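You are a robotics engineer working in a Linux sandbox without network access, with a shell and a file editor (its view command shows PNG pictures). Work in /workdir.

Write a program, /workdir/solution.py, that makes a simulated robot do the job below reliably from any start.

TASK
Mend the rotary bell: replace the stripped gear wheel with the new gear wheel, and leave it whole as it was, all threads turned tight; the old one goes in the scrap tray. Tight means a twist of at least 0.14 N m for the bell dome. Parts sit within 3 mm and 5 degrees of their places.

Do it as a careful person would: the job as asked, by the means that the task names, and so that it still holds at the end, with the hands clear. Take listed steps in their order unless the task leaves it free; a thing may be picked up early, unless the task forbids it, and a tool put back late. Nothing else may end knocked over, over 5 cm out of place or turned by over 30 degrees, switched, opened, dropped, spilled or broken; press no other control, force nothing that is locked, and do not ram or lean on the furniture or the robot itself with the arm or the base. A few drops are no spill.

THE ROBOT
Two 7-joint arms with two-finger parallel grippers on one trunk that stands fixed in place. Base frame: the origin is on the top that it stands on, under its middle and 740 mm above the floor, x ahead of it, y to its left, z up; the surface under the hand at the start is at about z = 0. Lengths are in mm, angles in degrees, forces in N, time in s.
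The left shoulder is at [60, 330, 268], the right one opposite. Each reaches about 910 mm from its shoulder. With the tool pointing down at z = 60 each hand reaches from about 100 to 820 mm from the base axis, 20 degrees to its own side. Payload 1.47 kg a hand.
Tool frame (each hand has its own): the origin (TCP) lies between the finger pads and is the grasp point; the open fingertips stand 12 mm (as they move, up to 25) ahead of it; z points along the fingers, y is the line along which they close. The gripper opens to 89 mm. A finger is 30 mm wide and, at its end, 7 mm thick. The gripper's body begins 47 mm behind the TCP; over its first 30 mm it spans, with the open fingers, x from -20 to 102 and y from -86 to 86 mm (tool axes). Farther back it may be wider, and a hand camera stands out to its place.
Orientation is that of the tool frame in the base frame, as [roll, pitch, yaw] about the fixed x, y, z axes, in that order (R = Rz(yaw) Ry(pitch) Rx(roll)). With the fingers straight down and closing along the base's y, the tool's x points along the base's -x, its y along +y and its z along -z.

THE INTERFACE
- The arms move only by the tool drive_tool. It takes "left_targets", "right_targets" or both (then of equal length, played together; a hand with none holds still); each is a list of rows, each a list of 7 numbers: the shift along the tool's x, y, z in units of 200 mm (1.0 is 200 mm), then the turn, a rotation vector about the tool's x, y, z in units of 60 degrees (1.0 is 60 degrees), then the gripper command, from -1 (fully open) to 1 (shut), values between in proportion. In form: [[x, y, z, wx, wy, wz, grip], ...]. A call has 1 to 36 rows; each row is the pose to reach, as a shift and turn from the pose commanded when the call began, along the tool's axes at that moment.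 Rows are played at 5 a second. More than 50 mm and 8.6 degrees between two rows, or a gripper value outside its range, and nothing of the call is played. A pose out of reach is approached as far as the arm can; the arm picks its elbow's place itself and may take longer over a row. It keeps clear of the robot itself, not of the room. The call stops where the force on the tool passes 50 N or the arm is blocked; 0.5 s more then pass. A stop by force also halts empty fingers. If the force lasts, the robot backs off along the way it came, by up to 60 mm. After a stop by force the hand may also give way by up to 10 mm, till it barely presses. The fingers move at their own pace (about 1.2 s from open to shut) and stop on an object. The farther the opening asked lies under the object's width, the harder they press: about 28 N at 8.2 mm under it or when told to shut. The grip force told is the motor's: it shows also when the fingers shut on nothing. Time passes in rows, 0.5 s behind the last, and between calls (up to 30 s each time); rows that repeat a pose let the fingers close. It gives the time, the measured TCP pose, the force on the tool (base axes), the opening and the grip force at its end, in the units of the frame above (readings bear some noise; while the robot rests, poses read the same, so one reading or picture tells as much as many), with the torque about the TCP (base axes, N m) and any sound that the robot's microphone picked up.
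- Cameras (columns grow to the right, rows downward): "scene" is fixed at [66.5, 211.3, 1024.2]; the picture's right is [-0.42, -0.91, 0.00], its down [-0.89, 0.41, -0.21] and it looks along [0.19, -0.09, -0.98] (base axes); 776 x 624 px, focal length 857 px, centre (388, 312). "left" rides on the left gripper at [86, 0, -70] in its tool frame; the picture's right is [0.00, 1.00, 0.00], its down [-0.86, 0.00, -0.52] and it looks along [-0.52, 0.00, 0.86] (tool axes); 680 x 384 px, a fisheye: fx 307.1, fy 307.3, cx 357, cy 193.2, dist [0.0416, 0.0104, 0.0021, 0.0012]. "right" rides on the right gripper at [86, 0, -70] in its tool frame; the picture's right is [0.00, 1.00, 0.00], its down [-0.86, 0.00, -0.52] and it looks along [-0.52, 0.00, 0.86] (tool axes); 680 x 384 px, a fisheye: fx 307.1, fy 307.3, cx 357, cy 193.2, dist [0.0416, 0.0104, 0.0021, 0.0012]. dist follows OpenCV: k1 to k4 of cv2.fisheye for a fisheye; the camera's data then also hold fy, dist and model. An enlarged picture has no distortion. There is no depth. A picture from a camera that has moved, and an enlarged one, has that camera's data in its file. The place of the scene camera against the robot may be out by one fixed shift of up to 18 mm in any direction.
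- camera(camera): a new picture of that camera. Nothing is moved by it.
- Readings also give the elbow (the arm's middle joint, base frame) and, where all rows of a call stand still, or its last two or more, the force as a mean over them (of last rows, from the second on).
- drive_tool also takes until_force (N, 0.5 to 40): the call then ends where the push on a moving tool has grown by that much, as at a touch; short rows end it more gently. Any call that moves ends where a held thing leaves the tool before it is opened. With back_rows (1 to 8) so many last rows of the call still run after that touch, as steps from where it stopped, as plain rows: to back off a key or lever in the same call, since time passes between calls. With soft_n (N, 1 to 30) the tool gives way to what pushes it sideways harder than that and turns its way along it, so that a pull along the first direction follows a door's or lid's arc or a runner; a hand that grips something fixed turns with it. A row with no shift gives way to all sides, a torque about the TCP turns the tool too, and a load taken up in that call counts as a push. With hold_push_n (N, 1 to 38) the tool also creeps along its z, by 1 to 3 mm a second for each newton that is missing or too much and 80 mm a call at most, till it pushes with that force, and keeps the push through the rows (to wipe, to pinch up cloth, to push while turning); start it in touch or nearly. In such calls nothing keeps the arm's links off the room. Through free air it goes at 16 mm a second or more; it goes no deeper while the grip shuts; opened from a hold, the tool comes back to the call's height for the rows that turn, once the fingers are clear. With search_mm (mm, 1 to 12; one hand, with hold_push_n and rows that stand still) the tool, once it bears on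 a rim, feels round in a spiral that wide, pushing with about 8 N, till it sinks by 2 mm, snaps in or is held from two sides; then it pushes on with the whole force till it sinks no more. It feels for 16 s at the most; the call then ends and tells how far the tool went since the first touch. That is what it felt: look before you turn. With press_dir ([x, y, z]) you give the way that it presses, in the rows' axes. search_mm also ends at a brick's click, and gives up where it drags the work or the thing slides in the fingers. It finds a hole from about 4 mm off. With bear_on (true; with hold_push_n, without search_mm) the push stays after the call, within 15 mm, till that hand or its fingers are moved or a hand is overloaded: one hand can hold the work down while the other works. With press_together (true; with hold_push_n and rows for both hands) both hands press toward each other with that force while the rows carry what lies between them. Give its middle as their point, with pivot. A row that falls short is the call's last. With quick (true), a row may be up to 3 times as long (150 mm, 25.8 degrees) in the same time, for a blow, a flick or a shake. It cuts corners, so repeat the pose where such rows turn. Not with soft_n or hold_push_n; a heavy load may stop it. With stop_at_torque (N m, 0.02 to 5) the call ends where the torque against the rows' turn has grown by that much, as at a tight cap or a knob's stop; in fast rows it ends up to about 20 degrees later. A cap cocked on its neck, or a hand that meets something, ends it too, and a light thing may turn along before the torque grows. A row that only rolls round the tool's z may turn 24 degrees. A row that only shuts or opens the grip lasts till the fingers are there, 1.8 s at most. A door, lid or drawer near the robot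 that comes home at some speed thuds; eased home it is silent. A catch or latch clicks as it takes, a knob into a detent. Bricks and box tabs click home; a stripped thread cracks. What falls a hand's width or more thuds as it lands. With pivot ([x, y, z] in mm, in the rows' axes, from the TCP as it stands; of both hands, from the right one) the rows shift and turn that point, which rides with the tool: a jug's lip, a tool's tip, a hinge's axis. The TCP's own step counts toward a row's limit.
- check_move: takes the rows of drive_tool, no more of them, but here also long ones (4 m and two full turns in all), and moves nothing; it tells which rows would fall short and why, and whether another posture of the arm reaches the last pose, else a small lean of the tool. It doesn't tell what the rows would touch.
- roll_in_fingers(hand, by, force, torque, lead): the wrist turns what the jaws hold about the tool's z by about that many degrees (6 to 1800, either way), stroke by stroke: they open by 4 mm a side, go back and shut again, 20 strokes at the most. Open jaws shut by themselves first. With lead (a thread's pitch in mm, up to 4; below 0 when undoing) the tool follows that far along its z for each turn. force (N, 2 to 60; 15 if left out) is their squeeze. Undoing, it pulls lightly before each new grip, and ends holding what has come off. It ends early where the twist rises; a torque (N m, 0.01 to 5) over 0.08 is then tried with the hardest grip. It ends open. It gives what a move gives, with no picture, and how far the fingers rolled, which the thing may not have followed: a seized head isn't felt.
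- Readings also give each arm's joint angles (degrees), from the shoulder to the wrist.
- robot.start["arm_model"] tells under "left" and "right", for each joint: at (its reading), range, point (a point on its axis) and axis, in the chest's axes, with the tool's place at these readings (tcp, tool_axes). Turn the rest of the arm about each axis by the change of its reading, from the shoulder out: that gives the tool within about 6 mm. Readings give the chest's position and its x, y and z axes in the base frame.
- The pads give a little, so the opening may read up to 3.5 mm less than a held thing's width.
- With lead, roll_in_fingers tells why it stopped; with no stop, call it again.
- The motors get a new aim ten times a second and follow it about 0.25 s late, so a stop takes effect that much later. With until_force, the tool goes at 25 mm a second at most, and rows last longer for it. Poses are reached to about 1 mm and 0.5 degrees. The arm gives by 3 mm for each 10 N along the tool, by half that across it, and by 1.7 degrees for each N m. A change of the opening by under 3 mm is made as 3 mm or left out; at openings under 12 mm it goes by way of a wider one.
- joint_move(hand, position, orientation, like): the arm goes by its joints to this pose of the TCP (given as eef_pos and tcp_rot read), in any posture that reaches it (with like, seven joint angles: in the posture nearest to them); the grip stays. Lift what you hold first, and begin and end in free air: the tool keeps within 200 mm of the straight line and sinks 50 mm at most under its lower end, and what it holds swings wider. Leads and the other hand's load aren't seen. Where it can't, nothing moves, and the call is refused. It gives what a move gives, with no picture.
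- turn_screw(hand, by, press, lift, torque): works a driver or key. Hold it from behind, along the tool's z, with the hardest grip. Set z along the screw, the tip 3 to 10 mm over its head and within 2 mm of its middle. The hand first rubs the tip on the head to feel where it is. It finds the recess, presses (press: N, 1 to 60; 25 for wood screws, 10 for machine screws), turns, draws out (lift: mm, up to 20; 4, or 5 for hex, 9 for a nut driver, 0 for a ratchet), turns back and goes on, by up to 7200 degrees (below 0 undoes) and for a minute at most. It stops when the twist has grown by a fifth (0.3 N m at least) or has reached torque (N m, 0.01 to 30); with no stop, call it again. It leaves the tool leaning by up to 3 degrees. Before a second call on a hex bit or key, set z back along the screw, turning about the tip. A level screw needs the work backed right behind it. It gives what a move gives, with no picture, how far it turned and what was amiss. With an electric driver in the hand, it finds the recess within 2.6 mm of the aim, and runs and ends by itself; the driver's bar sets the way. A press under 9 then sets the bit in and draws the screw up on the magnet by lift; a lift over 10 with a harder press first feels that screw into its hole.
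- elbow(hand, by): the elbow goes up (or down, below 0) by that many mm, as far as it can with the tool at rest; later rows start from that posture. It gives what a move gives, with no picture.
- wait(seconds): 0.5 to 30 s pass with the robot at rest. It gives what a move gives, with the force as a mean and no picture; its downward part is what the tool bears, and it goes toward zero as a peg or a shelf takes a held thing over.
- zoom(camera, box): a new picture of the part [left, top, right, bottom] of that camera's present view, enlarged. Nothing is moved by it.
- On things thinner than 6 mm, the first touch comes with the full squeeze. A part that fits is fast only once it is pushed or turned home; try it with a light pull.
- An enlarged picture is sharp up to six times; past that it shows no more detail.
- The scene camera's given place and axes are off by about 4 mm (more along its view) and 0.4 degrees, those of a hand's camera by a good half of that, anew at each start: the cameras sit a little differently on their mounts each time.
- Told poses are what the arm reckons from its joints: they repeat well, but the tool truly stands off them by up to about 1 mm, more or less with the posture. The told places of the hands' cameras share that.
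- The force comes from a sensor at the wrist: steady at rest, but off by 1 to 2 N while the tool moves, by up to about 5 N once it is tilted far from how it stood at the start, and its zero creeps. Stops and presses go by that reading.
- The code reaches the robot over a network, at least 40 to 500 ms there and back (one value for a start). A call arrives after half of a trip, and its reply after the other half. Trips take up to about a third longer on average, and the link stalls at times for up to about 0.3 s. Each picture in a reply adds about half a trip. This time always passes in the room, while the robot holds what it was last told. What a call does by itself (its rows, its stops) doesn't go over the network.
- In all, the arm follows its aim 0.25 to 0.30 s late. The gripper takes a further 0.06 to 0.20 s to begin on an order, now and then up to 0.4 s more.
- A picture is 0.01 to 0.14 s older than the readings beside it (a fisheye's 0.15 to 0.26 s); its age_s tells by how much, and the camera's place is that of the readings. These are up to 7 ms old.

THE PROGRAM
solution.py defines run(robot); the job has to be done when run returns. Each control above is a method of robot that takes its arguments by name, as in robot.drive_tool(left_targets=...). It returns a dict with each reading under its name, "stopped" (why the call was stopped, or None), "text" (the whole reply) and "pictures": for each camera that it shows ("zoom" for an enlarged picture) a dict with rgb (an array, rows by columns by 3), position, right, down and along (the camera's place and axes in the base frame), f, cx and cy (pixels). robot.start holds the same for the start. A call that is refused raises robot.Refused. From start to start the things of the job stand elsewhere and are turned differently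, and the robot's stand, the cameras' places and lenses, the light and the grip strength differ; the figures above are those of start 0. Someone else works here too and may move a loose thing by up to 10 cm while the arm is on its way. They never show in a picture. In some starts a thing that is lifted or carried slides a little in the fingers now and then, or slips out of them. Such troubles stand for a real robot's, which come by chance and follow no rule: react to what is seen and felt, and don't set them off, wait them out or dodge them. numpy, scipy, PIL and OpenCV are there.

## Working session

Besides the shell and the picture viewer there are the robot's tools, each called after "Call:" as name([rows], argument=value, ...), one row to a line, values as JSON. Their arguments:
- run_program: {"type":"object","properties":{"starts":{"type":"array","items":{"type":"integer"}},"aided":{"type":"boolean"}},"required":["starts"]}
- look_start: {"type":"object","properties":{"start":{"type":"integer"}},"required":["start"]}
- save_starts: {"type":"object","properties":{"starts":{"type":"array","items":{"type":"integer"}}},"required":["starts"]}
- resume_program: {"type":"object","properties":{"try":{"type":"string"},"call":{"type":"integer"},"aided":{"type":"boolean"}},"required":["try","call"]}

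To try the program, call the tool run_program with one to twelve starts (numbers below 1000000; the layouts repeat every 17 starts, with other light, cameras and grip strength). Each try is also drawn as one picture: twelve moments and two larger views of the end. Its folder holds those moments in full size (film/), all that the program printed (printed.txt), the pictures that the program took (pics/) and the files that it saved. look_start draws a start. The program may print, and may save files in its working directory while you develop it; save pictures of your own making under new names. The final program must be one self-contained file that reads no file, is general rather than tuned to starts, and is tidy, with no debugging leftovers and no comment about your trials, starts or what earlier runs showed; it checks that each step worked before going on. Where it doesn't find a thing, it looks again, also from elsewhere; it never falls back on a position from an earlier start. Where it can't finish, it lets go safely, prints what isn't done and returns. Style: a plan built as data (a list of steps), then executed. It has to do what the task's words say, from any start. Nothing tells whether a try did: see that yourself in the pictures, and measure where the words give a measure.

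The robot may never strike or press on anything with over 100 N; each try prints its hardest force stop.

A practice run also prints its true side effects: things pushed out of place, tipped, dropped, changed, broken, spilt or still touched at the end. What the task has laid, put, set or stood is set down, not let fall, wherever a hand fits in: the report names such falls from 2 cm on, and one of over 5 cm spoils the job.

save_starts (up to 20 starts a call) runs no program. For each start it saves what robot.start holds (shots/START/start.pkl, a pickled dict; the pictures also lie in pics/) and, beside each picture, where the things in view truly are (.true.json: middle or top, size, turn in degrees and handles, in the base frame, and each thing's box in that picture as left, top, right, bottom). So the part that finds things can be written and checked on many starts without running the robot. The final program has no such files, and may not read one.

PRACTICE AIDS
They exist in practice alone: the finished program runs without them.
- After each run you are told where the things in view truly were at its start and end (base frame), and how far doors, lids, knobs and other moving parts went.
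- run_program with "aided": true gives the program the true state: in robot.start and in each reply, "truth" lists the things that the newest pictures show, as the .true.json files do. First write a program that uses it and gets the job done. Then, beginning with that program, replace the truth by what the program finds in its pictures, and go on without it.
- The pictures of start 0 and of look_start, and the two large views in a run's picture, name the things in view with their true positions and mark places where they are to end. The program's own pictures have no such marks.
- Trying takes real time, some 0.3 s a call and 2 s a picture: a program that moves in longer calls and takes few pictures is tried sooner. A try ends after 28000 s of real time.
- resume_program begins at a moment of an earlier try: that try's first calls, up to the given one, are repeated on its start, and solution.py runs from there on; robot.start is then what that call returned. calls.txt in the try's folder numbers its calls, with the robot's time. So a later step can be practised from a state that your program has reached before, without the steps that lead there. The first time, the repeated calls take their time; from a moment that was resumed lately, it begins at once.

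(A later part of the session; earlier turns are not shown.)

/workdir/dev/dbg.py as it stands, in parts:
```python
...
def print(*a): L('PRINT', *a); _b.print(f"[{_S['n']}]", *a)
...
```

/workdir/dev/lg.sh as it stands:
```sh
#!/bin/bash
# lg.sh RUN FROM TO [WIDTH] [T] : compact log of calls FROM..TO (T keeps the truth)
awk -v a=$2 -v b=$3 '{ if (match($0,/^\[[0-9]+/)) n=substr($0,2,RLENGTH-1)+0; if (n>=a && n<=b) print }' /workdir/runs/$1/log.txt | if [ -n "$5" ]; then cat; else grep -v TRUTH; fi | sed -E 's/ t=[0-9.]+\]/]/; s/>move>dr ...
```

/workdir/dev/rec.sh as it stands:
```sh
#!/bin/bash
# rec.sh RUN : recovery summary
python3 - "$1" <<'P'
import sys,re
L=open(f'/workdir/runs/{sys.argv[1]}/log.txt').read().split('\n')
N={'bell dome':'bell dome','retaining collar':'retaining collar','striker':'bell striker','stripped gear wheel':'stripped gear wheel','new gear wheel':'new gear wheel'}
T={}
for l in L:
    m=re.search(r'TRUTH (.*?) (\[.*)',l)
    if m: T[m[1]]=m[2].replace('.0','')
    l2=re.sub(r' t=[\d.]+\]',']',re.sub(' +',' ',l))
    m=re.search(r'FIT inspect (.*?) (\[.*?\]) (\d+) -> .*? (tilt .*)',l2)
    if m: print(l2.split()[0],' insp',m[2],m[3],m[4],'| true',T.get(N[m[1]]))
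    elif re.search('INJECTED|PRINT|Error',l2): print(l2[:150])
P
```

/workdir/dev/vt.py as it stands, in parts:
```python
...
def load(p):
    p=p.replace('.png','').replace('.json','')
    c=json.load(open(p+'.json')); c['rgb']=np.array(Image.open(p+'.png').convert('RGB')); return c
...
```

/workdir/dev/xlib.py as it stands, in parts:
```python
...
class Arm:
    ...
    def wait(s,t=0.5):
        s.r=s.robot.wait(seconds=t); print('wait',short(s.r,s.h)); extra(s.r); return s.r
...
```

Call:
run_program(starts=[1,2,3,4,5,6], aided=true)

```text
start 1: the program ran to its end; ended at 753 s after 476 calls; force stops 0; side effects: none; picture: runs/031_start1/film.png
truly, at the start (base frame, mm): new gear wheel middle [408.0, 33.0, 6.0], turned -35.0 degrees; bell dome middle [318.0, 170.0, 74.0], turned -90.0 degrees; bell scrap top [207.0, 149.0, 4.0], turned 43.0 degrees; thumb lever middle [296.0, 186.0, 56.0], turned to -0.0 degrees (shut 0.0, open 24.0); blue plug middle [387.0, -138.0, 6.0], turned 90.0 degrees; scrap tray middle [207.0, 149.0, 13.0], turned 43.0 degrees; blue lead middle [288.0, -170.0, 3.0]; bell parts board middle [388.0, 340.0, 10.0], turned -90.0 degrees; blue plug middle [387.0, -202.0, 6.0], turned 90.0 degrees; bell leaflet middle [605.0, 295.0, 133.0], turned -90.0 degrees; black plug middle [387.0, -248.0, 6.0], turned 90.0 degrees
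truly, at the end (base frame, mm): new gear wheel middle [200.0, -15.0, 6.0], turned 113.0 degrees; bell striker middle [388.0, 382.0, 19.0], turned -90.0 degrees; retaining collar middle [387.0, 329.0, 14.0], turned -66.0 degrees; bell dome middle [300.0, 1.0, 14.0], turned 78.0 degrees; stripped gear wheel middle [208.0, 148.0, 10.0], turned -59.0 degrees; bell scrap top [207.0, 149.0, 4.0], turned 43.0 degrees; scrap tray middle [207.0, 149.0, 13.0], turned 43.0 degrees; thumb lever middle [296.0, 186.0, 56.0], turned to -0.0 degrees (shut 0.0, open 24.0); blue lead middle [288.0, -170.0, 3.0]; blue plug middle [387.0, -138.0, 6.0], turned 90.0 degrees; blue plug middle [387.0, -202.0, 6.0], turned 90.0 degrees; black lead middle [288.0, -280.0, 3.0]; white plug middle [387.0, -357.0, 6.0], turned 90.0 degrees; black plug middle [387.0, -248.0, 6.0], turned 90.0 degrees; black plug middle [387.0, -312.0, 6.0], turned 90.0 degrees; bell parts board middle [388.0, 339.0, 10.0], turned -90.0 degrees
truly, parts that move: thumb lever turns from 0 (shut) to 24 (open) degrees: -0 at the start, -0 to -0 on the way, -0 at the end
[76] unscrew the dome and set it aside: the part slipped out of the fingers
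[176] put the collar on its peg: the part slipped out of the fingers
[302] fit the new gear wheel: the part slipped out of the fingers
[463] fit the new gear wheel: the hand cannot reach the place for the new gear wheel
[476] fit the new gear wheel: the hand did not get to [139.  44. 142.]: out of reach
[476] Not done: fit the new gear wheel; put the striker back; put the collar back; snap the collar home; start the dome on its thread; turn the dome tight; take the hand clear
calls 476 t 752.5

start 2: the program ran to its end; ended at 798 s after 470 calls; force stops 0; side effects: none; picture: runs/031_start2/film.png
truly, at the start (base frame, mm): new gear wheel middle [184.0, 115.0, 6.0], turned -156.0 degrees; bell dome middle [318.0, 170.0, 74.0], turned -90.0 degrees; bell scrap top [205.0, 33.0, 4.0], turned 166.0 degrees; thumb lever middle [296.0, 186.0, 56.0], turned to -0.0 degrees (shut 0.0, open 24.0); pedal ball race middle [328.0, 700.0, 23.0], turned -90.0 degrees; bell parts board middle [388.0, 340.0, 10.0], turned -90.0 degrees; pedal ball race middle [265.0, 693.0, 23.0], turned -90.0 degrees; blue plug middle [387.0, -138.0, 6.0], turned 90.0 degrees; scrap tray middle [205.0, 33.0, 13.0], turned 166.0 degrees; bell leaflet middle [577.0, 280.0, 133.0], turned -81.0 degrees; pedal reflector middle [328.0, 770.0, 40.0], turned -90.0 degrees; blue lead middle [288.0, -170.0, 3.0]; blue plug middle [387.0, -202.0, 6.0], turned 90.0 degrees; pedal parts board middle [293.0, 755.0, 13.0], turned -90.0 degrees; pedal reflector middle [328.0, 820.0, 40.0], turned 90.0 degrees; end plate middle [263.0, 785.0, 24.0], turned -90.0 degrees
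truly, at the end (base frame, mm): new gear wheel middle [318.0, 155.0, 61.0], turned -159.0 degrees; bell striker middle [318.0, 170.0, 64.0], turned -90.0 degrees; retaining collar middle [318.0, 170.0, 75.0], turned 113.0 degrees; bell dome middle [318.0, 170.0, 74.0], turned 63.0 degrees; stripped gear wheel middle [205.0, 32.0, 10.0], turned -65.0 degrees; bell scrap top [205.0, 33.0, 4.0], turned 166.0 degrees; thumb lever middle [296.0, 186.0, 56.0], turned to -0.0 degrees (shut 0.0, open 24.0); scrap tray middle [205.0, 33.0, 13.0], turned 166.0 degrees; bell parts board middle [388.0, 339.0, 10.0], turned -90.0 degrees; bell leaflet middle [577.0, 280.0, 133.0], turned -81.0 degrees; white plug middle [387.0, -357.0, 6.0], turned 90.0 degrees; blue plug middle [387.0, -138.0, 6.0], turned 90.0 degrees; black lead middle [288.0, -280.0, 3.0]; black plug middle [387.0, -312.0, 6.0], turned 90.0 degrees; blue lead middle [288.0, -170.0, 3.0]; black plug middle [387.0, -248.0, 6.0], turned 90.0 degrees
truly, parts that move: thumb lever turns from 0 (shut) to 24 (open) degrees: -0 at the start, -0 to -0 on the way, -0 at the end
[228] put the striker back: the part slipped out of the fingers
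[274] put the collar back: the part slipped out of the fingers
[470] The bell is mended.
calls 470 t 797.8

start 3: the program ran to its end; ended at 779 s after 501 calls; force stops 1, the hardest at 57 N; side effects: none; picture: runs/031_start3/film.png
truly, at the start (base frame, mm): new gear wheel middle [103.0, -21.0, 6.0], turned 50.0 degrees; bell dome middle [268.0, 70.0, 74.0], turned -90.0 degrees; bell scrap top [328.0, -100.0, 4.0], turned -90.0 degrees; scrap tray middle [328.0, -100.0, 13.0], turned -90.0 degrees; blue plug middle [337.0, -238.0, 6.0], turned 90.0 degrees; thumb lever middle [246.0, 86.0, 56.0], turned to -0.0 degrees (shut 0.0, open 24.0); blue plug middle [337.0, -302.0, 6.0], turned 90.0 degrees; bell leaflet middle [551.0, 98.0, 133.0], turned -88.0 degrees; bell parts board middle [338.0, 240.0, 10.0], turned -90.0 degrees; blue lead middle [238.0, -270.0, 3.0]; black plug middle [337.0, -348.0, 6.0], turned 90.0 degrees; black plug middle [337.0, -412.0, 6.0], turned 90.0 degrees; black lead middle [238.0, -380.0, 3.0]; white plug middle [337.0, -457.0, 6.0], turned 90.0 degrees
truly, at the end (base frame, mm): 
truly, parts that move: thumb lever turns from 0 (shut) to 24 (open) degrees: -0 at the start, -0 to -0 on the way, -0 at the end
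[115] put the collar on its peg: the part slipped out of the fingers
[222] put the stripped gear wheel in the scrap tray: the part slipped out of the fingers
[262] put the stripped gear wheel in the scrap tray: the hand did not get to [ 584. -120.  142.]: stopped in row 2 (left hand): the force on the tool passed its limit at 57 N (the readings are from after the stop); the commanded pose is now the measured one
[442] start the dome on its thread: the part slipped out of the fingers
[501] The bell is mended.
calls 501 t 779.3

start 4: the program ran to its end; ended at 560 s after 260 calls; force stops 0; side effects: none; picture: runs/031_start4/film.png
truly, at the start (base frame, mm): new gear wheel middle [224.0, 12.0, 6.0], turned -27.0 degrees; bell dome middle [318.0, 20.0, 74.0], turned -90.0 degrees; bell scrap top [393.0, -22.0, 4.0], turned -85.0 degrees; bell leaflet middle [577.0, 124.0, 133.0], turned -92.0 degrees; bell parts board middle [388.0, 190.0, 10.0], turned -90.0 degrees; thumb lever middle [296.0, 36.0, 56.0], turned to -0.0 degrees (shut 0.0, open 24.0); blue plug middle [387.0, -288.0, 6.0], turned 90.0 degrees; scrap tray middle [393.0, -22.0, 13.0], turned -85.0 degrees; blue lead middle [288.0, -320.0, 3.0]; blue plug middle [387.0, -352.0, 6.0], turned 90.0 degrees; black plug middle [387.0, -398.0, 6.0], turned 90.0 degrees; pedal ball race middle [328.0, 550.0, 23.0], turned -90.0 degrees; black lead middle [288.0, -430.0, 3.0]; pedal ball race middle [265.0, 543.0, 23.0], turned -90.0 degrees; black plug middle [387.0, -462.0, 6.0], turned 90.0 degrees
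truly, at the end (base frame, mm): new gear wheel middle [224.0, 12.0, 6.0], turned -27.0 degrees; bell striker middle [254.0, 238.0, 9.0], turned 134.0 degrees; retaining collar middle [388.0, 179.0, 14.0], turned -91.0 degrees; bell dome middle [200.0, 120.0, 14.0], turned -142.0 degrees; stripped gear wheel middle [318.0, 6.0, 61.0], turned -90.0 degrees; bell scrap top [393.0, -22.0, 4.0], turned -85.0 degrees; thumb lever middle [296.0, 36.0, 56.0], turned to -0.0 degrees (shut 0.0, open 24.0); scrap tray middle [393.0, -22.0, 13.0], turned -85.0 degrees; blue lead middle [288.0, -320.0, 3.0]; blue plug middle [387.0, -288.0, 6.0], turned 90.0 degrees; black lead middle [288.0, -430.0, 3.0]; blue plug middle [387.0, -352.0, 6.0], turned 90.0 degrees; white plug middle [387.0, -507.0, 6.0], turned 90.0 degrees; black plug middle [387.0, -462.0, 6.0], turned 90.0 degrees; bell parts board middle [388.0, 190.0, 10.0], turned -90.0 degrees; black plug middle [387.0, -398.0, 6.0], turned 90.0 degrees
truly, parts that move: thumb lever turns from 0 (shut) to 24 (open) degrees: -0 at the start, -0 to -0 on the way, -0 at the end
[140] put the striker on its peg: the part slipped out of the fingers
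[176] put the striker on its peg: the fingers did not close on the striker
[248] put the striker on its peg: the part slipped out of the fingers
[260] Not done: put the striker on its peg; measure the gear's pin; put the stripped gear wheel in the scrap tray; fit the new gear wheel; put the striker back; put the collar back; snap the collar home; start the dome on its thread; turn the dome tight; take the hand clear
calls 260 t 559.6

start 5: the program ran to its end; ended at 546 s after 314 calls; force stops 1, the hardest at 50 N; side effects: none; picture: runs/031_start5/film.png
truly, at the start (base frame, mm): new gear wheel middle [340.0, -18.0, 6.0], turned 114.0 degrees; bell dome middle [268.0, 70.0, 74.0], turned -90.0 degrees; bell scrap top [213.0, -90.0, 4.0], turned 144.0 degrees; blue plug middle [337.0, -238.0, 6.0], turned 90.0 degrees; bell leaflet middle [546.0, 29.0, 133.0], turned -93.0 degrees; scrap tray middle [213.0, -90.0, 13.0], turned 144.0 degrees; blue plug middle [337.0, -302.0, 6.0], turned 90.0 degrees; bell parts board middle [338.0, 240.0, 10.0], turned -90.0 degrees; blue lead middle [238.0, -270.0, 3.0]; thumb lever middle [246.0, 86.0, 56.0], turned to -0.0 degrees (shut 0.0, open 24.0); black plug middle [337.0, -348.0, 6.0], turned 90.0 degrees; black plug middle [337.0, -412.0, 6.0], turned 90.0 degrees; black lead middle [238.0, -380.0, 3.0]; white plug middle [337.0, -457.0, 6.0], turned 90.0 degrees
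truly, at the end (base frame, mm): new gear wheel middle [437.0, -22.0, 7.0], turned 153.0 degrees; bell striker middle [338.0, 283.0, 19.0], turned -90.0 degrees; retaining collar middle [338.0, 229.0, 14.0], turned -90.0 degrees; bell dome middle [280.0, 400.0, 14.0], turned -141.0 degrees; stripped gear wheel middle [215.0, -98.0, 10.0], turned -116.0 degrees; bell scrap top [213.0, -90.0, 4.0], turned 144.0 degrees; blue plug middle [337.0, -238.0, 6.0], turned 90.0 degrees; blue plug middle [337.0, -302.0, 6.0], turned 90.0 degrees; black plug middle [337.0, -348.0, 6.0], turned 90.0 degrees; black plug middle [337.0, -412.0, 6.0], turned 90.0 degrees; blue lead middle [238.0, -270.0, 3.0]; white plug middle [337.0, -457.0, 6.0], turned 90.0 degrees; black lead middle [238.0, -380.0, 3.0]; bell leaflet middle [546.0, 29.0, 133.0], turned -93.0 degrees; scrap tray middle [213.0, -90.0, 13.0], turned 144.0 degrees; thumb lever middle [246.0, 86.0, 56.0], turned to -0.0 degrees (shut 0.0, open 24.0)
truly, parts that move: thumb lever turns from 0 (shut) to 24 (open) degrees: -0 at the start, -0 to -0 on the way, -0 at the end
[80] unscrew the dome and set it aside: the part slipped out of the fingers
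[215] put the stripped gear wheel in the scrap tray: the part slipped out of the fingers
[267] fit the new gear wheel: the part slipped out of the fingers
[290] fit the new gear wheel: the hand did not get to [ 436. -236.  142.]: stopped in row 7 (left hand): the force on the tool passed its limit at 50 N (the readings are from after the stop); the commanded pose is now the measured one
[313] fit the new gear wheel: the hand did not get to [ 436. -236.  142.]: out of reach
[314] Not done: fit the new gear wheel; put the striker back; put the collar back; snap the collar home; start the dome on its thread; turn the dome tight; take the hand clear
calls 314 t 546.3

start 6: the program ran to its end; ended at 780 s after 445 calls; force stops 0; side effects: none; picture: runs/031_start6/film.png
truly, at the start (base frame, mm): new gear wheel middle [265.0, -40.0, 6.0], turned 26.0 degrees; bell dome middle [268.0, 170.0, 74.0], turned -90.0 degrees; bell scrap top [145.0, -14.0, 4.0], turned -96.0 degrees; bell leaflet middle [554.0, 225.0, 133.0], turned -88.0 degrees; bell parts board middle [338.0, 340.0, 10.0], turned -90.0 degrees; thumb lever middle [246.0, 186.0, 56.0], turned to -0.0 degrees (shut 0.0, open 24.0); blue plug middle [337.0, -138.0, 6.0], turned 90.0 degrees; pedal ball race middle [278.0, 700.0, 23.0], turned -90.0 degrees; blue plug middle [337.0, -202.0, 6.0], turned 90.0 degrees; blue lead middle [238.0, -170.0, 3.0]; scrap tray middle [145.0, -14.0, 13.0], turned -96.0 degrees
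truly, at the end (base frame, mm): new gear wheel middle [268.0, 155.0, 61.0], turned 34.0 degrees; bell striker middle [268.0, 170.0, 64.0], turned -90.0 degrees; retaining collar middle [268.0, 170.0, 75.0], turned -88.0 degrees; bell dome middle [268.0, 170.0, 74.0], turned 46.0 degrees; stripped gear wheel middle [150.0, -21.0, 10.0], turned -12.0 degrees; bell scrap top [145.0, -14.0, 4.0], turned -96.0 degrees; thumb lever middle [246.0, 186.0, 56.0], turned to -0.0 degrees (shut 0.0, open 24.0); bell parts board middle [338.0, 339.0, 10.0], turned -90.0 degrees; scrap tray middle [145.0, -14.0, 13.0], turned -96.0 degrees; bell leaflet middle [554.0, 225.0, 133.0], turned -88.0 degrees; white plug middle [337.0, -357.0, 6.0], turned 90.0 degrees; black plug middle [337.0, -312.0, 6.0], turned 90.0 degrees; blue plug middle [337.0, -138.0, 6.0], turned 90.0 degrees; black lead middle [237.0, -280.0, 3.0]; blue lead middle [238.0, -170.0, 3.0]; black plug middle [337.0, -248.0, 6.0], turned 90.0 degrees
truly, parts that move: thumb lever turns from 0 (shut) to 24 (open) degrees: -0 at the start, -0 to -0 on the way, -0 at the end
[173] put the stripped gear wheel in the scrap tray: the part slipped out of the fingers
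[258] fit the new gear wheel: the part slipped out of the fingers
[311] put the striker back: the part slipped out of the fingers
[445] The bell is mended.
calls 445 t 780.3
```

```bash
cd /workdir; dev/rec.sh 031_start3 | cut -c1-170 | sed -n 3,14p; dev/lg.sh 031_start3 250 264 170; echo; dev/rec.sh 031_start5 | cut -c1-170 | tail -8;  dev/lg.sh 031_start5 284 291 170
```

```text
[128]  insp [342. 251. 10.] 14 tilt 89.2 mid [354.3 254.9 16.1] like 0.00 score 0.16 1s | true [316, 192, 14] -90 0
[139]  insp [316. 194. 10.] 12 tilt 1.4 mid [316. 192. 14.] like 0.76 score 0.63 1s | true [316, 192, 14] -90 0
[221] INJECTED stripped gear wheel
[222] PRINT put the stripped gear wheel in the scrap tray: the part slipped out of the fingers
[235]  insp [332. -94. 4.] 14 tilt 92.2 mid [316. -76.2 13.4] like 0.00 score 0.08 19s | true [495, -118, 8] -66 166
[262] PRINT put the stripped gear wheel in the scrap tray: the hand did not get to [ 584. -120. 142.]: stopped in row 2 (left hand): the force on the 
[274]  insp [332. -94. 4.] 14 tilt 91.3 mid [ 323. -100.2 58.9] like 0.00 score 0.07 21s | true [535, -128, 6] -136 180
[286]  insp [ 532. -130. 0.] 12 tilt 179.9 mid [ 535. -129. 5.4] like 0.64 score 0.47 13s | true [535, -128, 6] -136 180
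[321]  insp [ 328. -100. 4.] 14 tilt 179.9 mid [329.6 -99.2 8.8] like 0.42 score 0.26 17s | true [329, -99, 10] 141 180
[441] INJECTED bell dome
[442] PRINT start the dome on its thread: the part slipped out of the fingers
[456]  insp [201. -79. 0.] 14 tilt 3.0 mid [201.7 -80.2 14.6] like 0.66 score 0.51 10s | true [201, -80, 14] -142 0
[250] travel>mv>_follow2 7 pos [339.9, 249.8, 279.8] yaw -90.0 F [-0.2, 0.0, 0.5] Tz 0.0 op 60.3 0.0 
[251] locate>search>likely_places>stations>wide_view camera
[252] travel>mv>_follow2 6 pos [339.8, 109.3, 281.2] yaw -90.3 F [-0.3, 0.2, 0.3] Tz -0.01 op 60.3 0.1 
[253] locate>search>likely_places>stations>wide_view camera
[254] travel>mv>_follow2 6 pos [339.9, -29.9, 280.5] yaw -90.2 F [-0.1, 0.2, 0.2] Tz -0.01 op 60.3 0.1 
[255] locate>search>likely_places>stations>wide_view camera
[256] pick_up>locate>search>inspect>reaches check every row is in reach
[257] travel>mv>_follow2 7 pos [404.0, -119.9, 142.3] yaw -89.7 F [-0.1, 0.2, 0.3] Tz 0.0 op 60.3 0.1 
[259] pick_up>locate>search>inspect>reaches check every row is in reach
[260] travel>mv>_follow2 7 pos [576.7, -128.5, 150.0] yaw -90.1 F [-20.5, 0.6, 11.8] Tz 0.31 op 59.2 0.0 
[261] travel>mv>_follow2 3 pos [577.8, -128.6, 150.2] yaw -90.4 F [-35.2, -2.5, 21.5] Tz 0.48 op 57.3 0.1 
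[262] travel>mv>_follow2 3 pos [580.1, -127.1, 149.8] yaw -89.9 F [-3.8, 1.4, 1.8] Tz 0.05 op 61.6 0.1 ['stopped in row 2: the force on the tool passed its limit at 57 N 
[262] PRINT put the stripped gear wheel in the scrap tray: the hand did not get to [ 584. -120. 142.]: stopped in row 2 (left hand): the force on the tool passed its limi
[263] scrap>pick_up>grip>_follow2 1 pos [577.6, -128.9, 150.8] yaw -90.4 F [-2.5, -0.1, 2.0] Tz 0.02 op 32.3 0.0 
[264] locate>search>grip>_follow2 1 pos [577.4, -128.0, 150.4] yaw -90.3 F [-3.3, 0.9, 1.7] Tz 0.05 op 61.6 0.1 

[228]  insp [268. 56. 55.] 14 tilt 0.8 mid [268.1 55.5 60.9] like 0.49 score 0.35 57s | true [268, 56, 61] -100 0
[266] INJECTED new gear wheel
[267] PRINT fit the new gear wheel: the part slipped out of the fingers
[280]  insp [339. -18. 0.] 14 tilt 132.1 mid [321.3 -4.7 10.2] like 0.00 score 0.08 16s | true [437, -22, 7] 153 48
[290] PRINT fit the new gear wheel: the hand did not get to [ 436. -236. 142.]: stopped in row 7 (left hand): the force on the tool passed its limit a
[301]  insp [339. -18. 0.] 14 tilt 46.7 mid [325.1 -46.9 59.4] like 0.00 score 0.10 19s | true [437, -22, 7] 153 48
[313] PRINT fit the new gear wheel: the hand did not get to [ 436. -236. 142.]: out of reach
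[314] PRINT Not done: fit the new gear wheel; put the striker back; put the collar back; snap the collar home; start the dome on its thread; turn the 
[284] locate>search>likely_places>stations>wide_view camera
[285] travel>mv>_follow2 6 pos [290.0, 39.8, 319.8] yaw -90.2 F [0.6, -0.1, -0.2] Tz -0.01 op 60.1 0.0 
[286] locate>search>likely_places>stations>wide_view camera
[287] travel>mv>_follow2 9 pos [289.9, -240.0, 320.5] yaw -90.1 F [0.6, -0.1, 0.4] Tz -0.02 op 60.1 0.0 
[288] locate>search>likely_places>stations>wide_view camera
[289] pick_up>locate>search>inspect>reaches check every row is in reach
[290] travel>mv>_follow2 8 pos [401.2, -236.7, 185.8] yaw -90.0 F [-1.3, 0.0, 1.2] Tz -0.02 op 60.1 0.1 ['stopped in row 7: the force on the tool passed its limit at 50 N
[290] PRINT fit the new gear wheel: the hand did not get to [ 436. -236. 142.]: stopped in row 7 (left hand): the force on the tool passed its limit at 50 N (the readings
[291] put_on>pick_up>grip>_follow2 1 pos [402.2, -235.9, 185.7] yaw -90.0 F [0.6, 0.3, 0.2] Tz -0.02 op 30.8 0.0 
```

```bash
cd /workdir; ls runs/031_start3/pics | sed -n 1,200p | grep -E '^2[3-6]' | tr '\n' ' '; echo; ls runs/031_start5/pics | grep -E '^2[89]' | tr '\n' ' '; dev/lg.sh 031_start5 280 283 170; dev/lg.sh 031_start5 311 314 250
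```

```text
238_zoom.json 238_zoom.png 243_zoom.json 243_zoom.png 244_zoom.json 244_zoom.png 249_zoom.json 249_zoom.png 264_zoom.json 264_zoom.png 267_zoom.json 267_zoom.png 
289_zoom.json 289_zoom.png 291_zoom.json 291_zoom.png 297_zoom.json 297_zoom.png 299_zoom.json 299_zoom.png [280] FIT inspect new gear wheel [339. -18. 0.] 14 -> [318.18 -2.08 13.88] yaw 46.4 tilt 132.1 mid [321.3 -4.7 10.2] like 0.00 score 0.08 16s
[281] travel>mv>_follow2 6 pos [339.1, -29.2, 260.8] yaw -89.9 F [0.7, 0.2, 0.1] Tz -0.02 op 60.1 0.0 
[282] locate>search>likely_places>stations>wide_view camera
[283] travel>mv>_follow2 5 pos [290.4, -100.5, 319.9] yaw -90.0 F [0.7, 0.2, 0.3] Tz -0.01 op 60.1 0.1 
[311] travel>mv>_follow2 8 pos [434.3, -238.5, 147.8] yaw -90.1 F [-4.5, 1.0, 9.2] Tz 0.02 op 64.0 0.5 
[312] travel>mv>_follow2 3 pos [434.3, -238.6, 147.6] yaw -90.3 F [-5.8, -2.5, 14.9] Tz -0.02 op 64.4 1.7 
[313] travel>mv>_follow2 3 pos [434.2, -238.5, 147.6] yaw -90.2 F [-9.9, -2.6, 21.8] Tz 0.01 op 64.7 2.1 
[313] PRINT fit the new gear wheel: the hand did not get to [ 436. -236. 142.]: out of reach
[314] let_go>grip>_follow2 1 pos [435.7, -238.9, 152.6] yaw -90.0 F [-2.1, 2.2, 6.0] Tz 0.02 op 78.8 0.0 
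[314] PRINT Not done: fit the new gear wheel; put the striker back; put the collar back; snap the collar home; start the dome on its thread; turn the dome tight; take the hand clear
```

View /workdir/runs/031_start5/film.png

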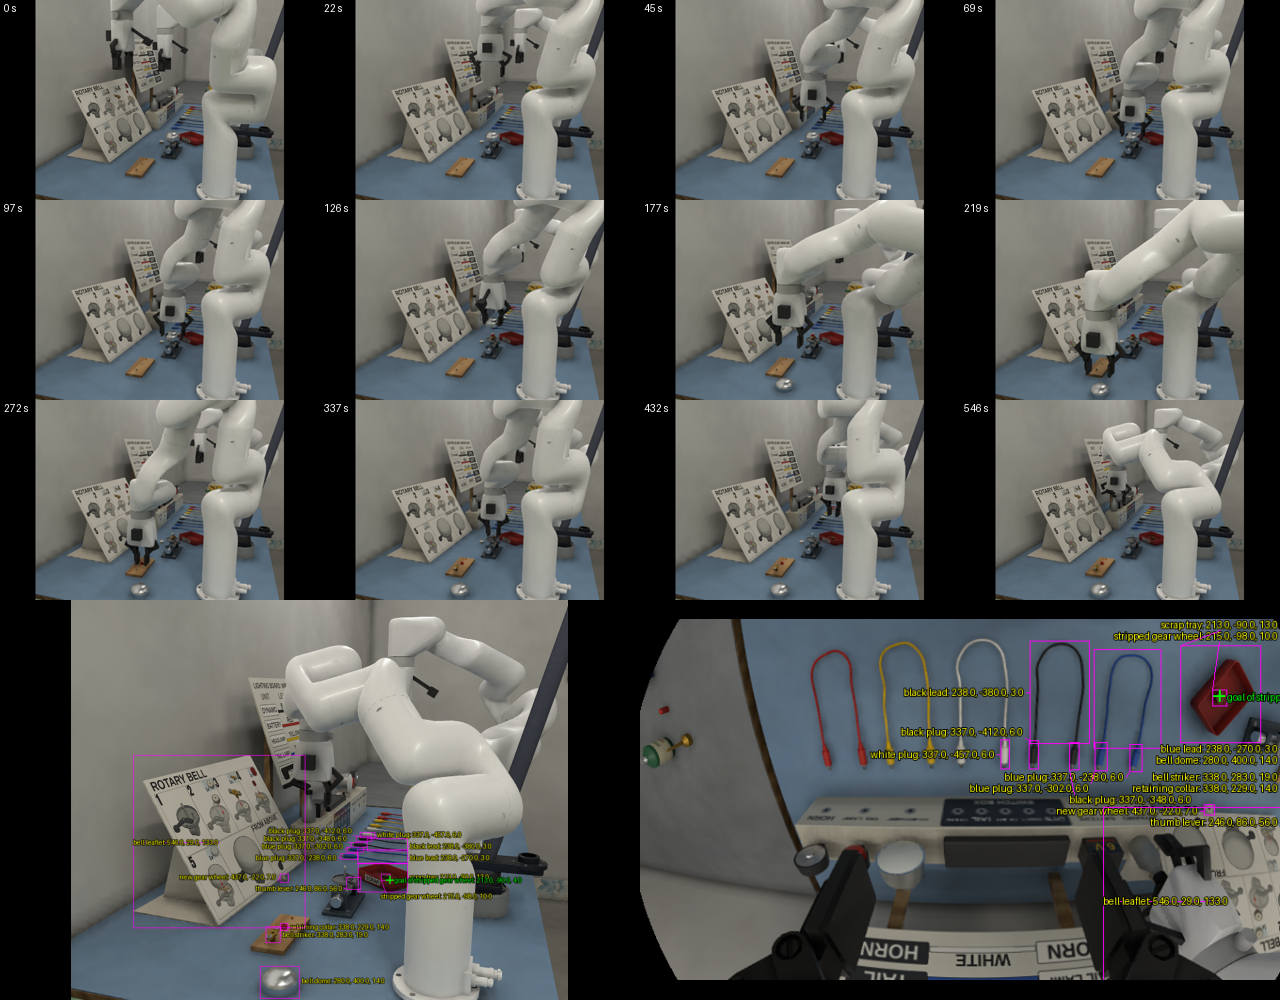

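```bash
cd /workdir; dev/rec.sh 031_start1 | cut -c1-170 | tail -14; echo; dev/rec.sh 031_start4 | cut -c1-170; grep -c check runs/031_start1/log.txt; dev/lg.sh 031_start1 330 476 230 | grep -E 'check' | cut -d' ' -f3- | sort | uniq -c | sort -rn | head -5
```

```text
[90]  insp [318. 169. 55.] 14 tilt 1.8 mid [318.6 169.1 76.1] like 0.62 score 0.47 43s | true [318, 170, 76] 27 0
[128]  insp [281. -21. 0.] 14 tilt 0.8 mid [277. -16.1 13.8] like 0.69 score 0.54 9s | true [277, -15, 14] 78 0
[175] INJECTED retaining collar
[176] PRINT put the collar on its peg: the part slipped out of the fingers
[189]  insp [388. 355. 10.] 14 tilt 1.2 mid [388.1 360.8 13.2] like 0.76 score 0.62 1s | true [388, 361, 14] -67 0
[301] INJECTED new gear wheel
[302] PRINT fit the new gear wheel: the part slipped out of the fingers
[315]  insp [318. 155. 55.] 14 tilt 92.6 mid [306.9 168.4 55.7] like 0.15 score 0.24 46s | true [478, 63, 6] -164 180
[326]  insp [476. 62. 0.] 12 tilt 179.8 mid [477.4 61.6 5.3] like 0.86 score 0.69 15s | true [478, 63, 6] -164 180
[360]  insp [200. -28. 0.] 14 tilt 90.2 mid [202. -25.2 8.7] like 0.51 score 0.34 16s | true [202, -24, 9] 1 90
[403]  insp [200. -17. 0.] 14 tilt 0.3 mid [199.4 -15.8 4.8] like 0.98 score 0.82 17s | true [200, -15, 6] 113 0
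[463] PRINT fit the new gear wheel: the hand cannot reach the place for the new gear wheel
[476] PRINT fit the new gear wheel: the hand did not get to [139. 44. 142.]: out of reach
[476] PRINT Not done: fit the new gear wheel; put the striker back; put the collar back; snap the collar home; start the dome on its thread; turn the 

[139] INJECTED striker
[140] PRINT put the striker on its peg: the part slipped out of the fingers
[153]  insp [388. 205. 10.] 14 tilt 92.0 mid [407.4 222.1 18.4] like 0.00 score 0.20 10s | true [441, 216, 9] -100 180
[164]  insp [438. 212. 0.] 12 tilt 178.9 mid [441.3 215.5 8.4] like 0.84 score 0.70 9s | true [441, 216, 9] -100 180
[176] PRINT put the striker on its peg: the fingers did not close on the striker
[191]  insp [441. 216. 0.] 14 tilt 178.8 mid [460.1 225.4 8.7] like 0.76 score 0.61 14s | true [460, 226, 9] -126 180
[228]  insp [289. 269. 0.] 14 tilt 72.8 mid [287.4 264.4 5.7] like 0.78 score 0.68 12s | true [287, 265, 7] -50 73
[248] PRINT put the striker on its peg: the part slipped out of the fingers
[260] PRINT Not done: put the striker on its peg; measure the gear's pin; put the stripped gear wheel in the scrap tray; fit the new gear wheel; put t
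102
     44 check left hand would fall short: row 2, 3, 4 (row 2: joint 1 at its end (1 is at the shoulder);
     12 check left hand would fall short: row 1, 2, 3, 4 (row 1: joint 1, 6, 7 at its end (1 is at the s
     11 check every row is in reach
      6 check left hand would fall short: row 2 (row 2: joint 1 at its end (1 is at the shoulder); short
      4 check left hand would fall short: row 2, 3, 4 (row 2: joint 1, 7 at its end (1 is at the shoulde
```

```bash
cd /workdir; dev/lg.sh 031_start1 384 406 210 | cut -c1-190; dev/lg.sh 031_start1 473 476 300; echo; dev/lg.sh 031_start4 165 177 170 T;  dev/lg.sh 031_start4 229 260 150 T
```

```text
[384] pick_up>lay_down>drive>_follow2 13 {uf 3} pos [200.2, -3.4, 35.2] yaw -90.6 F [2.3, 0.1, 2.3] Tz -0.23 op 18.0 27.5 ['stopped in row 3: TOUCH']
[385] lay_down>open_fingers>grip>_follow2 1 pos [200.1, -3.4, 35.4] yaw -90.4 F [0.1, 0.9, 2.6] Tz -0.04 op 29.3 0.0 
[386] open_fingers>mv>_follow2 4 pos [199.7, -4.1, 46.7] yaw -90.4 F [0.6, 0.5, -0.3] Tz -0.08 op 29.3 0.0 
[387] put_on>pick_up>grip>_follow2 1 pos [199.8, -4.1, 46.6] yaw -90.3 F [0.6, 0.5, -0.4] Tz -0.08 op 29.3 0.1 
[388] rise>mv>_follow2 6 pos [199.9, -3.4, 142.5] yaw -90.3 F [0.3, 0.3, -0.4] Tz -0.06 op 29.3 0.0 
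[389] rise>mv>_follow2 9 pos [200.9, -4.4, 142.9] yaw -90.1 F [0.2, 0.1, 0.1] Tz 0.0 op 29.3 0.0 ['left hand out of reach, approached as far as the arm can: row 8 (row 8: joint 1 at its end 
[390] locate>search>grip>_follow2 1 pos [201.1, -4.1, 142.5] yaw -90.1 F [0.2, 0.1, 0.1] Tz -0.01 op 60.5 0.2 
[391] pick_up>locate>search>inspect>reaches check every row is in reach
[392] rise>mv>_follow2 2 pos [201.1, -4.1, 142.5] yaw -90.1 F [0.2, 0.1, 0.1] Tz -0.01 op 60.5 0.0 ['left hand out of reach, approached as far as the arm can: row 1 (row 1: joint 1 at its en
[393] travel>mv>_follow2 3 pos [200.0, 33.7, 140.0] yaw -90.1 F [0.3, -0.1, 0.1] Tz -0.01 op 60.5 0.1 
[395] pick_up>locate>search>inspect>reaches check left hand would fall short: row 2 (row 2: joint 1 at its end (1 is at the shoulder); short
[396] pick_up>locate>search>inspect>reaches check left hand would fall short: row 2 (row 2: joint 1 at its end (1 is at the shoulder); short
[397] pick_up>locate>search>inspect>reaches check left hand would fall short: row 2 (row 2: joint 1 at its end (1 is at the shoulder); short
[398] pick_up>locate>search>inspect>reaches check every row is in reach
[399] travel>mv>_follow2 4 pos [140.2, 43.2, 141.1] yaw -89.9 F [0.2, 0.2, 0.0] Tz 0.0 op 60.5 0.1 
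[401] pick_up>locate>search>inspect>reaches check every row is in reach
[402] travel>mv>_follow2 5 pos [260.1, 43.3, 140.6] yaw -89.9 F [0.1, 0.0, -0.1] Tz -0.01 op 60.5 0.0 
[403] FIT inspect new gear wheel [200. -17. 0.] 14 -> [199.4 -15.77 -0.72] yaw 2.4 tilt 0.3 mid [199.4 -15.8 4.8] like 0.98 score 0.82 17s
[404] pick_up>take_standing>reach_in>roomiest>reaches check left hand would fall short: row 2, 3, 4 (row 2: joint 1 at its end (1 is at the shoulder);
[405] pick_up>take_standing>reach_in>roomiest>reaches check left hand would fall short: row 2, 3, 4 (row 2: joint 1 at its end (1 is at the shoulder);
[406] pick_up>take_standing>reach_in>roomiest>reaches check left hand would fall short: row 2, 3, 4 (row 2: joint 1 at its end (1 is at the shoulder);
[473] pick_up>locate>search>inspect>reaches check every row is in reach
[474] travel>mv>_follow2 4 pos [191.6, 34.5, 143.2] yaw -89.7 F [-0.1, -0.2, -0.1] Tz -0.01 op 60.5 0.2 ['left hand out of reach, approached as far as the arm can: row 1 (row 1: joint 1 at its end (1 is at the shoulder); short by 22.0 mm and 1.0 degrees)']
[475] travel>mv>_follow2 4 pos [157.6, 39.6, 143.6] yaw -89.8 F [0.3, 0.3, -0.1] Tz -0.01 op 60.5 0.1 ['left hand out of reach, approached as far as the arm can: row 2 (row 2: joint 1 at its end (1 is at the shoulder); short by 19.0 mm and 1.0 degrees)']
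[476] travel>mv>_follow2 3 pos [149.7, 41.5, 143.5] yaw -89.8 F [0.2, 0.0, 0.0] Tz 0.0 op 60.5 0.1 ['left hand out of reach, approached as far as the arm can: row 1 (row 1: joint 1 at its end (1 is at the shoulder); short by 10.0 mm and 1.0 degrees)']
[476] PRINT fit the new gear wheel: the hand did not get to [139. 44. 142.]: out of reach
[476] PRINT Not done: fit the new gear wheel; put the striker back; put the collar back; snap the collar home; start the dome on its thread; turn the dome tight; take the hand clear

[165] pick_up>take_fallen>reach_in>roomiest>reaches check every row is in reach
[166] take_fallen>reach_in>grip>_follow2 1 pos [438.1, 166.9, 141.9] yaw -89.9 F [-0.8, 0.2, -0.7] Tz 0.0 op 56.7 0.1 
[167] travel>mv>_follow2 6 pos [318.4, 19.0, 142.1] yaw -89.9 F [-0.6, 0.4, -0.5] Tz 0.01 op 56.7 0.1 
[168] reach_in>travel>swing>_follow2 4 pos [318.5, 19.7, 141.7] yaw -9.7 F [-0.8, 0.4, -0.9] Tz 0.0 op 56.7 0.1 
[169] travel>mv>_follow2 8 pos [427.8, 217.8, 142.9] yaw -10.1 F [-0.8, 0.1, -0.5] Tz 0.0 op 56.7 0.0 
[170] reach_in>mv>_follow2 9 pos [427.4, 218.0, 141.9] yaw -10.2 F [0.0, 1.2, -0.1] Tz -0.11 op 56.7 0.2 
[171] reach_in>mv>_follow2 12 {uf 5} pos [427.7, 218.1, 36.6] yaw -9.7 F [-0.2, 1.1, 0.0] Tz -0.11 op 56.7 0.1 
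[172] take_fallen>reach_in>drive>_follow2 8 {uf 4} pos [427.6, 218.0, 26.2] yaw -9.7 F [-0.1, 1.0, -0.1] Tz -0.1 op 56.7 0.0 
[173] reach_in>centre_on>drive>_follow2 2 pos [426.6, 217.9, 26.2] yaw -9.7 F [-0.1, 1.1, -0.2] Tz -0.12 op 56.7 0.0 
[174] reach_in>centre_on>drive>_follow2 2 pos [427.6, 218.3, 26.2] yaw -10.2 F [-0.4, 1.2, -0.4] Tz -0.12 op 56.7 0.0 
[175] reach_in>centre_on>drive>_follow2 2 pos [426.6, 217.9, 26.1] yaw -10.2 F [-0.1, 1.1, -0.2] Tz -0.11 op 56.7 0.0 
[176] take_fallen>close_fingers>grip>_follow2 1 pos [427.0, 217.1, 25.8] yaw -10.1 F [0.0, 1.0, -0.1] Tz -0.11 op 0.0 20.1 
[176] TRUTH bell striker [460.0, 226.0, 9.0] -126.0 180
[176] PRINT put the striker on its peg: the fingers did not close on the striker
[177] rise>mv>_follow2 7 pos [426.8, 216.9, 141.7] yaw -10.0 F [0.0, 1.2, -0.5] Tz -0.13 op 0.0 19.8 
[229] pick_up>take_fallen>reach_in>roomiest>reaches check every row is in reach
[230] take_fallen>reach_in>grip>_follow2 1 pos [379.4, 269.5, 141.4] yaw -89.9 F [-0.4, 0.4, -0.9] Tz -0.01 op 56.7 0.1 
[231] travel>mv>_follow2 8 pos [318.1, 19.1, 142.4] yaw -89.9 F [-0.3, 0.4, -0.6] Tz -0.02 op 56.7 0.1 
[232] reach_in>travel>swing>_follow2 3 pos [318.3, 19.5, 142.3] yaw -140.4 F [-0.4, 0.5, -0.6] Tz -0.01 op 56.7 0.0 
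[233] travel>mv>_follow2 8 pos [272.4, 251.9, 141.4] yaw -140.2 F [-0.2, 0.5, -0.7] Tz -0.01 op 56.7 0.1 
[234] reach_in>mv>_follow2 3 pos [273.1, 253.2, 142.4] yaw -139.8 F [0.0, 0.6, -0.3] Tz -0.02 op 56.7 0.1 
[235] reach_in>mv>_follow2 12 {uf 5} pos [272.8, 252.9, 38.2] yaw -139.7 F [-0.2, 0.4, -0.4] Tz -0.01 op 56.7 0.2 
[236] take_fallen>reach_in>drive>_follow2 8 {uf 4} pos [273.2, 252.5, 28.0] yaw -140.2 F [0.0, 0.5, -0.2] Tz -0.01 op 56.7 0.1 
[237] take_fallen>close_fingers>grip>_follow2 1 pos [273.1, 252.3, 28.1] yaw -140.2 F [0.0, 0.6, 0.1] Tz -0.01 op 44.1 27.7 
[237] TRUTH bell striker [288.0, 265.0, 7.0] -50.0 73
[238] take_fallen>mv>_follow2 11 pos [273.0, 252.3, 56.3] yaw -140.2 F [0.0, 0.4, -0.7] Tz -0.01 op 44.1 27.6 
[238] TRUTH bell striker [288.0, 264.0, 35.0] -50.0 73
[239] rise>mv>_follow2 6 pos [273.1, 251.6, 142.0] yaw -140.2 F [0.1, 0.7, -0.6] Tz -0.02 op 44.1 27.5 
[239] TRUTH bell striker [288.0, 264.0, 121.0] -50.0 73
[240] rise>mv>_follow2 3 pos [273.8, 251.6, 142.0] yaw -140.3 F [-0.6, 0.1, -1.2] Tz -0.01 op 44.1 27.3 
[240] TRUTH bell striker [286.0, 262.0, 118.0] -52.0 64
[241] put_on>pick_up>free_spot>roomiest>reaches check left hand would fall short: row 4 (row 4: the arm would meet the robot's body; short by 82
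[242] put_on>pick_up>free_spot>roomiest>reaches check every row is in reach
[243] travel>mv>_follow2 7 pos [318.7, 20.0, 141.6] yaw -140.2 F [-0.1, 0.5, -1.3] Tz 0.0 op 44.1 27.0 
[243] TRUTH bell striker [330.0, 30.0, 117.0] -51.0 64
[244] lay_down>travel>swing>_follow2 9 pos [319.2, 20.9, 141.9] yaw 29.7 F [-0.3, 0.2, -0.9] Tz -0.01 op 44.1 27.3 
[244] TRUTH bell striker [305.0, 13.0, 118.0] 118.0 64
[245] lay_down>travel>swing>_follow2 1 pos [318.7, 20.6, 141.7] yaw 45.1 F [-0.5, 0.3, -1.2] Tz -0.01 op 44.1 27.6 
[245] TRUTH bell striker [307.0, 9.0, 118.0] 134.0 64
[246] travel>mv>_follow2 8 pos [268.7, 248.4, 142.3] yaw 44.9 F [-0.3, 0.5, -1.1] Tz -0.02 op 44.1 27.4 
[246] TRUTH bell striker [258.0, 237.0, 118.0] 134.0 64
[247] lay_down>mv>_follow2 9 pos [270.0, 249.6, 142.3] yaw 45.4 F [1.0, 1.4, 2.1] Tz -0.04 op 44.1 27.3 
[247] TRUTH bell striker [280.0, 259.0, 118.0] 128.0 3
[248] lay_down>mv>_follow2 10 {uf 6} pos [269.1, 249.4, 110.9] yaw 45.6 F [0.8, 1.6, 2.1] Tz -0.06 op 24.8 1.1 ['heard: thud', 'stopped in row 3: the 
[248] TRUTH bell striker [254.0, 238.0, 9.0] 134.0 180
[248] PRINT put the striker on its peg: the part slipped out of the fingers
[249] let_go>drive>_follow2 13 {uf 8} pos [269.6, 249.1, 144.7] yaw 45.5 F [0.8, 1.5, 2.2] Tz -0.05 op 0.0 19.9 
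[250] rise>mv>_follow2 9 pos [269.3, 249.1, 144.6] yaw 45.4 F [-0.3, 0.2, -0.8] Tz -0.01 op 0.0 20.4 
[251] let_go>free_spot>roomiest>reaches check every row is in reach
[252] travel>mv>_follow2 7 pos [319.1, 19.8, 144.5] yaw 45.5 F [-0.4, 0.2, -1.0] Tz -0.01 op 0.0 19.8 
[253] lay_down>travel>swing>_follow2 7 pos [319.1, 20.9, 144.3] yaw -90.0 F [-0.3, 0.1, -0.8] Tz 0.0 op 0.0 20.1 
[254] travel>mv>_follow2 7 pos [200.1, -91.6, 142.5] yaw -89.7 F [-0.4, 0.3, -1.2] Tz -0.02 op 0.0 19.5 
[255] lay_down>mv>_follow2 2 pos [200.0, -91.7, 142.5] yaw -89.7 F [-0.5, 0.1, -0.9] Tz -0.02 op 0.0 20.4 
[256] lay_down>mv>_follow2 10 {uf 6} pos [201.0, -90.4, 43.8] yaw -89.7 F [-0.6, 0.3, -0.8] Tz -0.01 op 0.0 20.2 
[257] let_go>lay_down>drive>_follow2 17 {uf 3} pos [199.7, -91.0, 24.5] yaw -89.7 F [-0.4, -0.1, -0.4] Tz -0.01 op 0.0 20.4 ['stopped in row 17: TOUCH
[258] lay_down>open_fingers>grip>_follow2 1 pos [200.2, -91.2, 25.4] yaw -89.7 F [0.8, 0.3, 1.6] Tz 0.01 op 11.5 0.0 
[259] open_fingers>mv>_follow2 5 pos [199.3, -90.8, 36.4] yaw -89.7 F [-0.5, 0.2, -1.0] Tz -0.01 op 11.9 0.0 
[260] rise>mv>_follow2 7 pos [199.8, -90.5, 142.4] yaw -89.7 F [-0.5, 0.3, -0.8] Tz 0.0 op 11.9 0.0 
[260] PRINT Not done: put the striker on its peg; measure the gear's pin; put the stripped gear wheel in the scrap tray; fit the new gear wheel; put t
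```

```bash
cd /workdir; sed -n '100p;300p;403,404p' runs/031_start1/calls.txt | cut -c1-200; cat > solution.py <<'E'
def run(robot):
    def show(tag, r): print(tag, r['left_eef_pos'], r['left_tcp_rot'], r['left_joint angles'], r['left_elbow'], r['stopped'])
    show('start', robot.start)
    print([ (j['range']) for j in robot.start.get('arm_model',{}).get('left',{}).get('joints',[])] if 'arm_model' in robot.start else robot.start.keys())
    r = robot.wait(seconds=0.5); show('wait', r)
    r = robot.elbow(hand='left', by=200); show('elbow', r); print(r['text'][:300])
    r = robot.elbow(hand='left', by=200); show('elbow', r); print(r['text'][:300])
E
python3 - <<'E'
import pickle,glob
s=pickle.load(open(sorted(glob.glob('/workdir/shots/*/start.pkl'))[0],'rb'))
m=s['arm_model']['left']; print(type(m), m.keys() if isinstance(m,dict) else len(m))
print([j['range'] for j in m['joints']] if 'joints' in m else m)
E
```

```text
100 186.3 s drive_tool
300 493.2 s drive_tool
403 711.1 s zoom
404 729.2 s check_move
<class 'dict'> dict_keys(['at', 'range', 'point', 'axis', 'slides', 'tcp', 'tool_axes'])
{'at': [-54.69, -35.11, 41.22, 128.14, 22.62, 80.43, 157.06], 'range': [[-175.0, 175.0], [-116.0, 118.0], [-175.0, 175.0], [-3.0, 181.0], [-175.0, 175.0], [-95.0, 178.0], [-175.0, 175.0]], 'point': [[60.0, 330.0, 0.0], [60.0, 330.0, 0.0], [-37.4, 192.5, 239.7], [9.5, 198.9, 262.4], [343.0, 308.0, 276.5], [343.0, 308.0, 276.5], [413.1, 337.6, 179.6]], 'axis': [[0.0, 0.0, -1.0], [-0.816, 0.578, 0.0], [0.3324, 0.4693, -0.8181], [-0.3021, 0.8747, 0.379], [-0.908, -0.3851, 0.1649], [-0.3905, 0.9206, -0.0004], [-0.0013, -0.0001, 1.0]], 'slides': [False, False, False, False, False, False, False], 'tcp': [413.3, 337.7, 29.8], 'tool_axes': [[-1.0, -0.0009, -0.0013], [-0.0009, 1.0, 0.0001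], [0.0013, 0.0001, -1.0]]}
```

Call:
resume_program(try="031_start1", call=402)

```text
start 1: the program ran to its end; ended at 714 s after 3 calls; force stops 0; side effects: none; picture: runs/032_start1/film.png
truly, at the start (base frame, mm): new gear wheel middle [408.0, 33.0, 6.0], turned -35.0 degrees; bell dome middle [318.0, 170.0, 74.0], turned -90.0 degrees; bell scrap top [207.0, 149.0, 4.0], turned 43.0 degrees; thumb lever middle [296.0, 186.0, 56.0], turned to -0.0 degrees (shut 0.0, open 24.0); blue plug middle [387.0, -138.0, 6.0], turned 90.0 degrees; scrap tray middle [207.0, 149.0, 13.0], turned 43.0 degrees; blue lead middle [288.0, -170.0, 3.0]; bell parts board middle [388.0, 340.0, 10.0], turned -90.0 degrees; blue plug middle [387.0, -202.0, 6.0], turned 90.0 degrees; bell leaflet middle [605.0, 295.0, 133.0], turned -90.0 degrees; black plug middle [387.0, -248.0, 6.0], turned 90.0 degrees
truly, at the end (base frame, mm): new gear wheel middle [200.0, -15.0, 6.0], turned 113.0 degrees; bell striker middle [388.0, 382.0, 19.0], turned -90.0 degrees; retaining collar middle [387.0, 329.0, 14.0], turned -66.0 degrees; bell dome middle [300.0, 1.0, 14.0], turned 78.0 degrees; stripped gear wheel middle [208.0, 148.0, 10.0], turned -59.0 degrees; bell scrap top [207.0, 149.0, 4.0], turned 43.0 degrees; thumb lever middle [296.0, 186.0, 56.0], turned to -0.0 degrees (shut 0.0, open 24.0); scrap tray middle [207.0, 149.0, 13.0], turned 43.0 degrees; blue lead middle [288.0, -170.0, 3.0]; blue plug middle [387.0, -138.0, 6.0], turned 90.0 degrees; blue plug middle [387.0, -202.0, 6.0], turned 90.0 degrees; black plug middle [387.0, -248.0, 6.0], turned 90.0 degrees; bell parts board middle [388.0, 339.0, 10.0], turned -90.0 degrees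; black lead middle [288.0, -280.0, 3.0]; white plug middle [387.0, -357.0, 6.0], turned 90.0 degrees; black plug middle [387.0, -312.0, 6.0], turned 90.0 degrees
truly, parts that move: thumb lever turns from 0 (shut) to 24 (open) degrees: -0 at the start, -0 to -0 on the way, -0 at the end
start [260.0, 43.1, 140.8] [180.0, -0.7, -89.9] [170.6, -45.9, -89.4, 123.5, 128.9, -67.2, -163.4] [276.1, 312.1, 472.0] None
[]
wait [259.8, 43.0, 140.9] [180.0, -0.7, -89.9] [170.6, -45.9, -89.3, 123.5, 128.9, -67.1, -163.3] [276.1, 312.1, 472.0] None
elbow [259.5, 42.7, 140.9] [180.0, -0.7, -89.9] [172.8, -33.0, -98.6, 121.3, 141.2, -58.9, -175.2] [231.9, 299.0, 509.0] None
t: 713.3
left_eef_pos: [259.5, 42.7, 140.9]
left_tcp_rot: [180.0, -0.7, -89.9]
left_wrist_force: [0.3, 0.0, 0.2]
left_ft_torque: [-0.01, 0.04, 0.0]
left_opening: 60.5
left_grasp_force: 0.0
left_joint angles: [172.8, -33.0, -98.6, 121.3, 141.2, -58.9, -175.2]
left_elbow: [231.9, 299.0, 509.0]
left ha
elbow [259.7, 43.0, 140.9] [180.0, -0.7, -89.9] [172.7, -33.2, -98.5, 121.4, 141.2, -59.0, -175.2] [232.2, 300.0, 509.1] None
t: 714.4
left_eef_pos: [259.7, 43.0, 140.9]
left_tcp_rot: [180.0, -0.7, -89.9]
left_wrist_force: [0.2, 0.0, 0.2]
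left_ft_torque: [-0.01, 0.03, 0.0]
left_opening: 60.5
left_grasp_force: 0.1
left_joint angles: [172.7, -33.2, -98.5, 121.4, 141.2, -59.0, -175.2]
left_elbow: [232.2, 300.0, 509.1]
left ha
```

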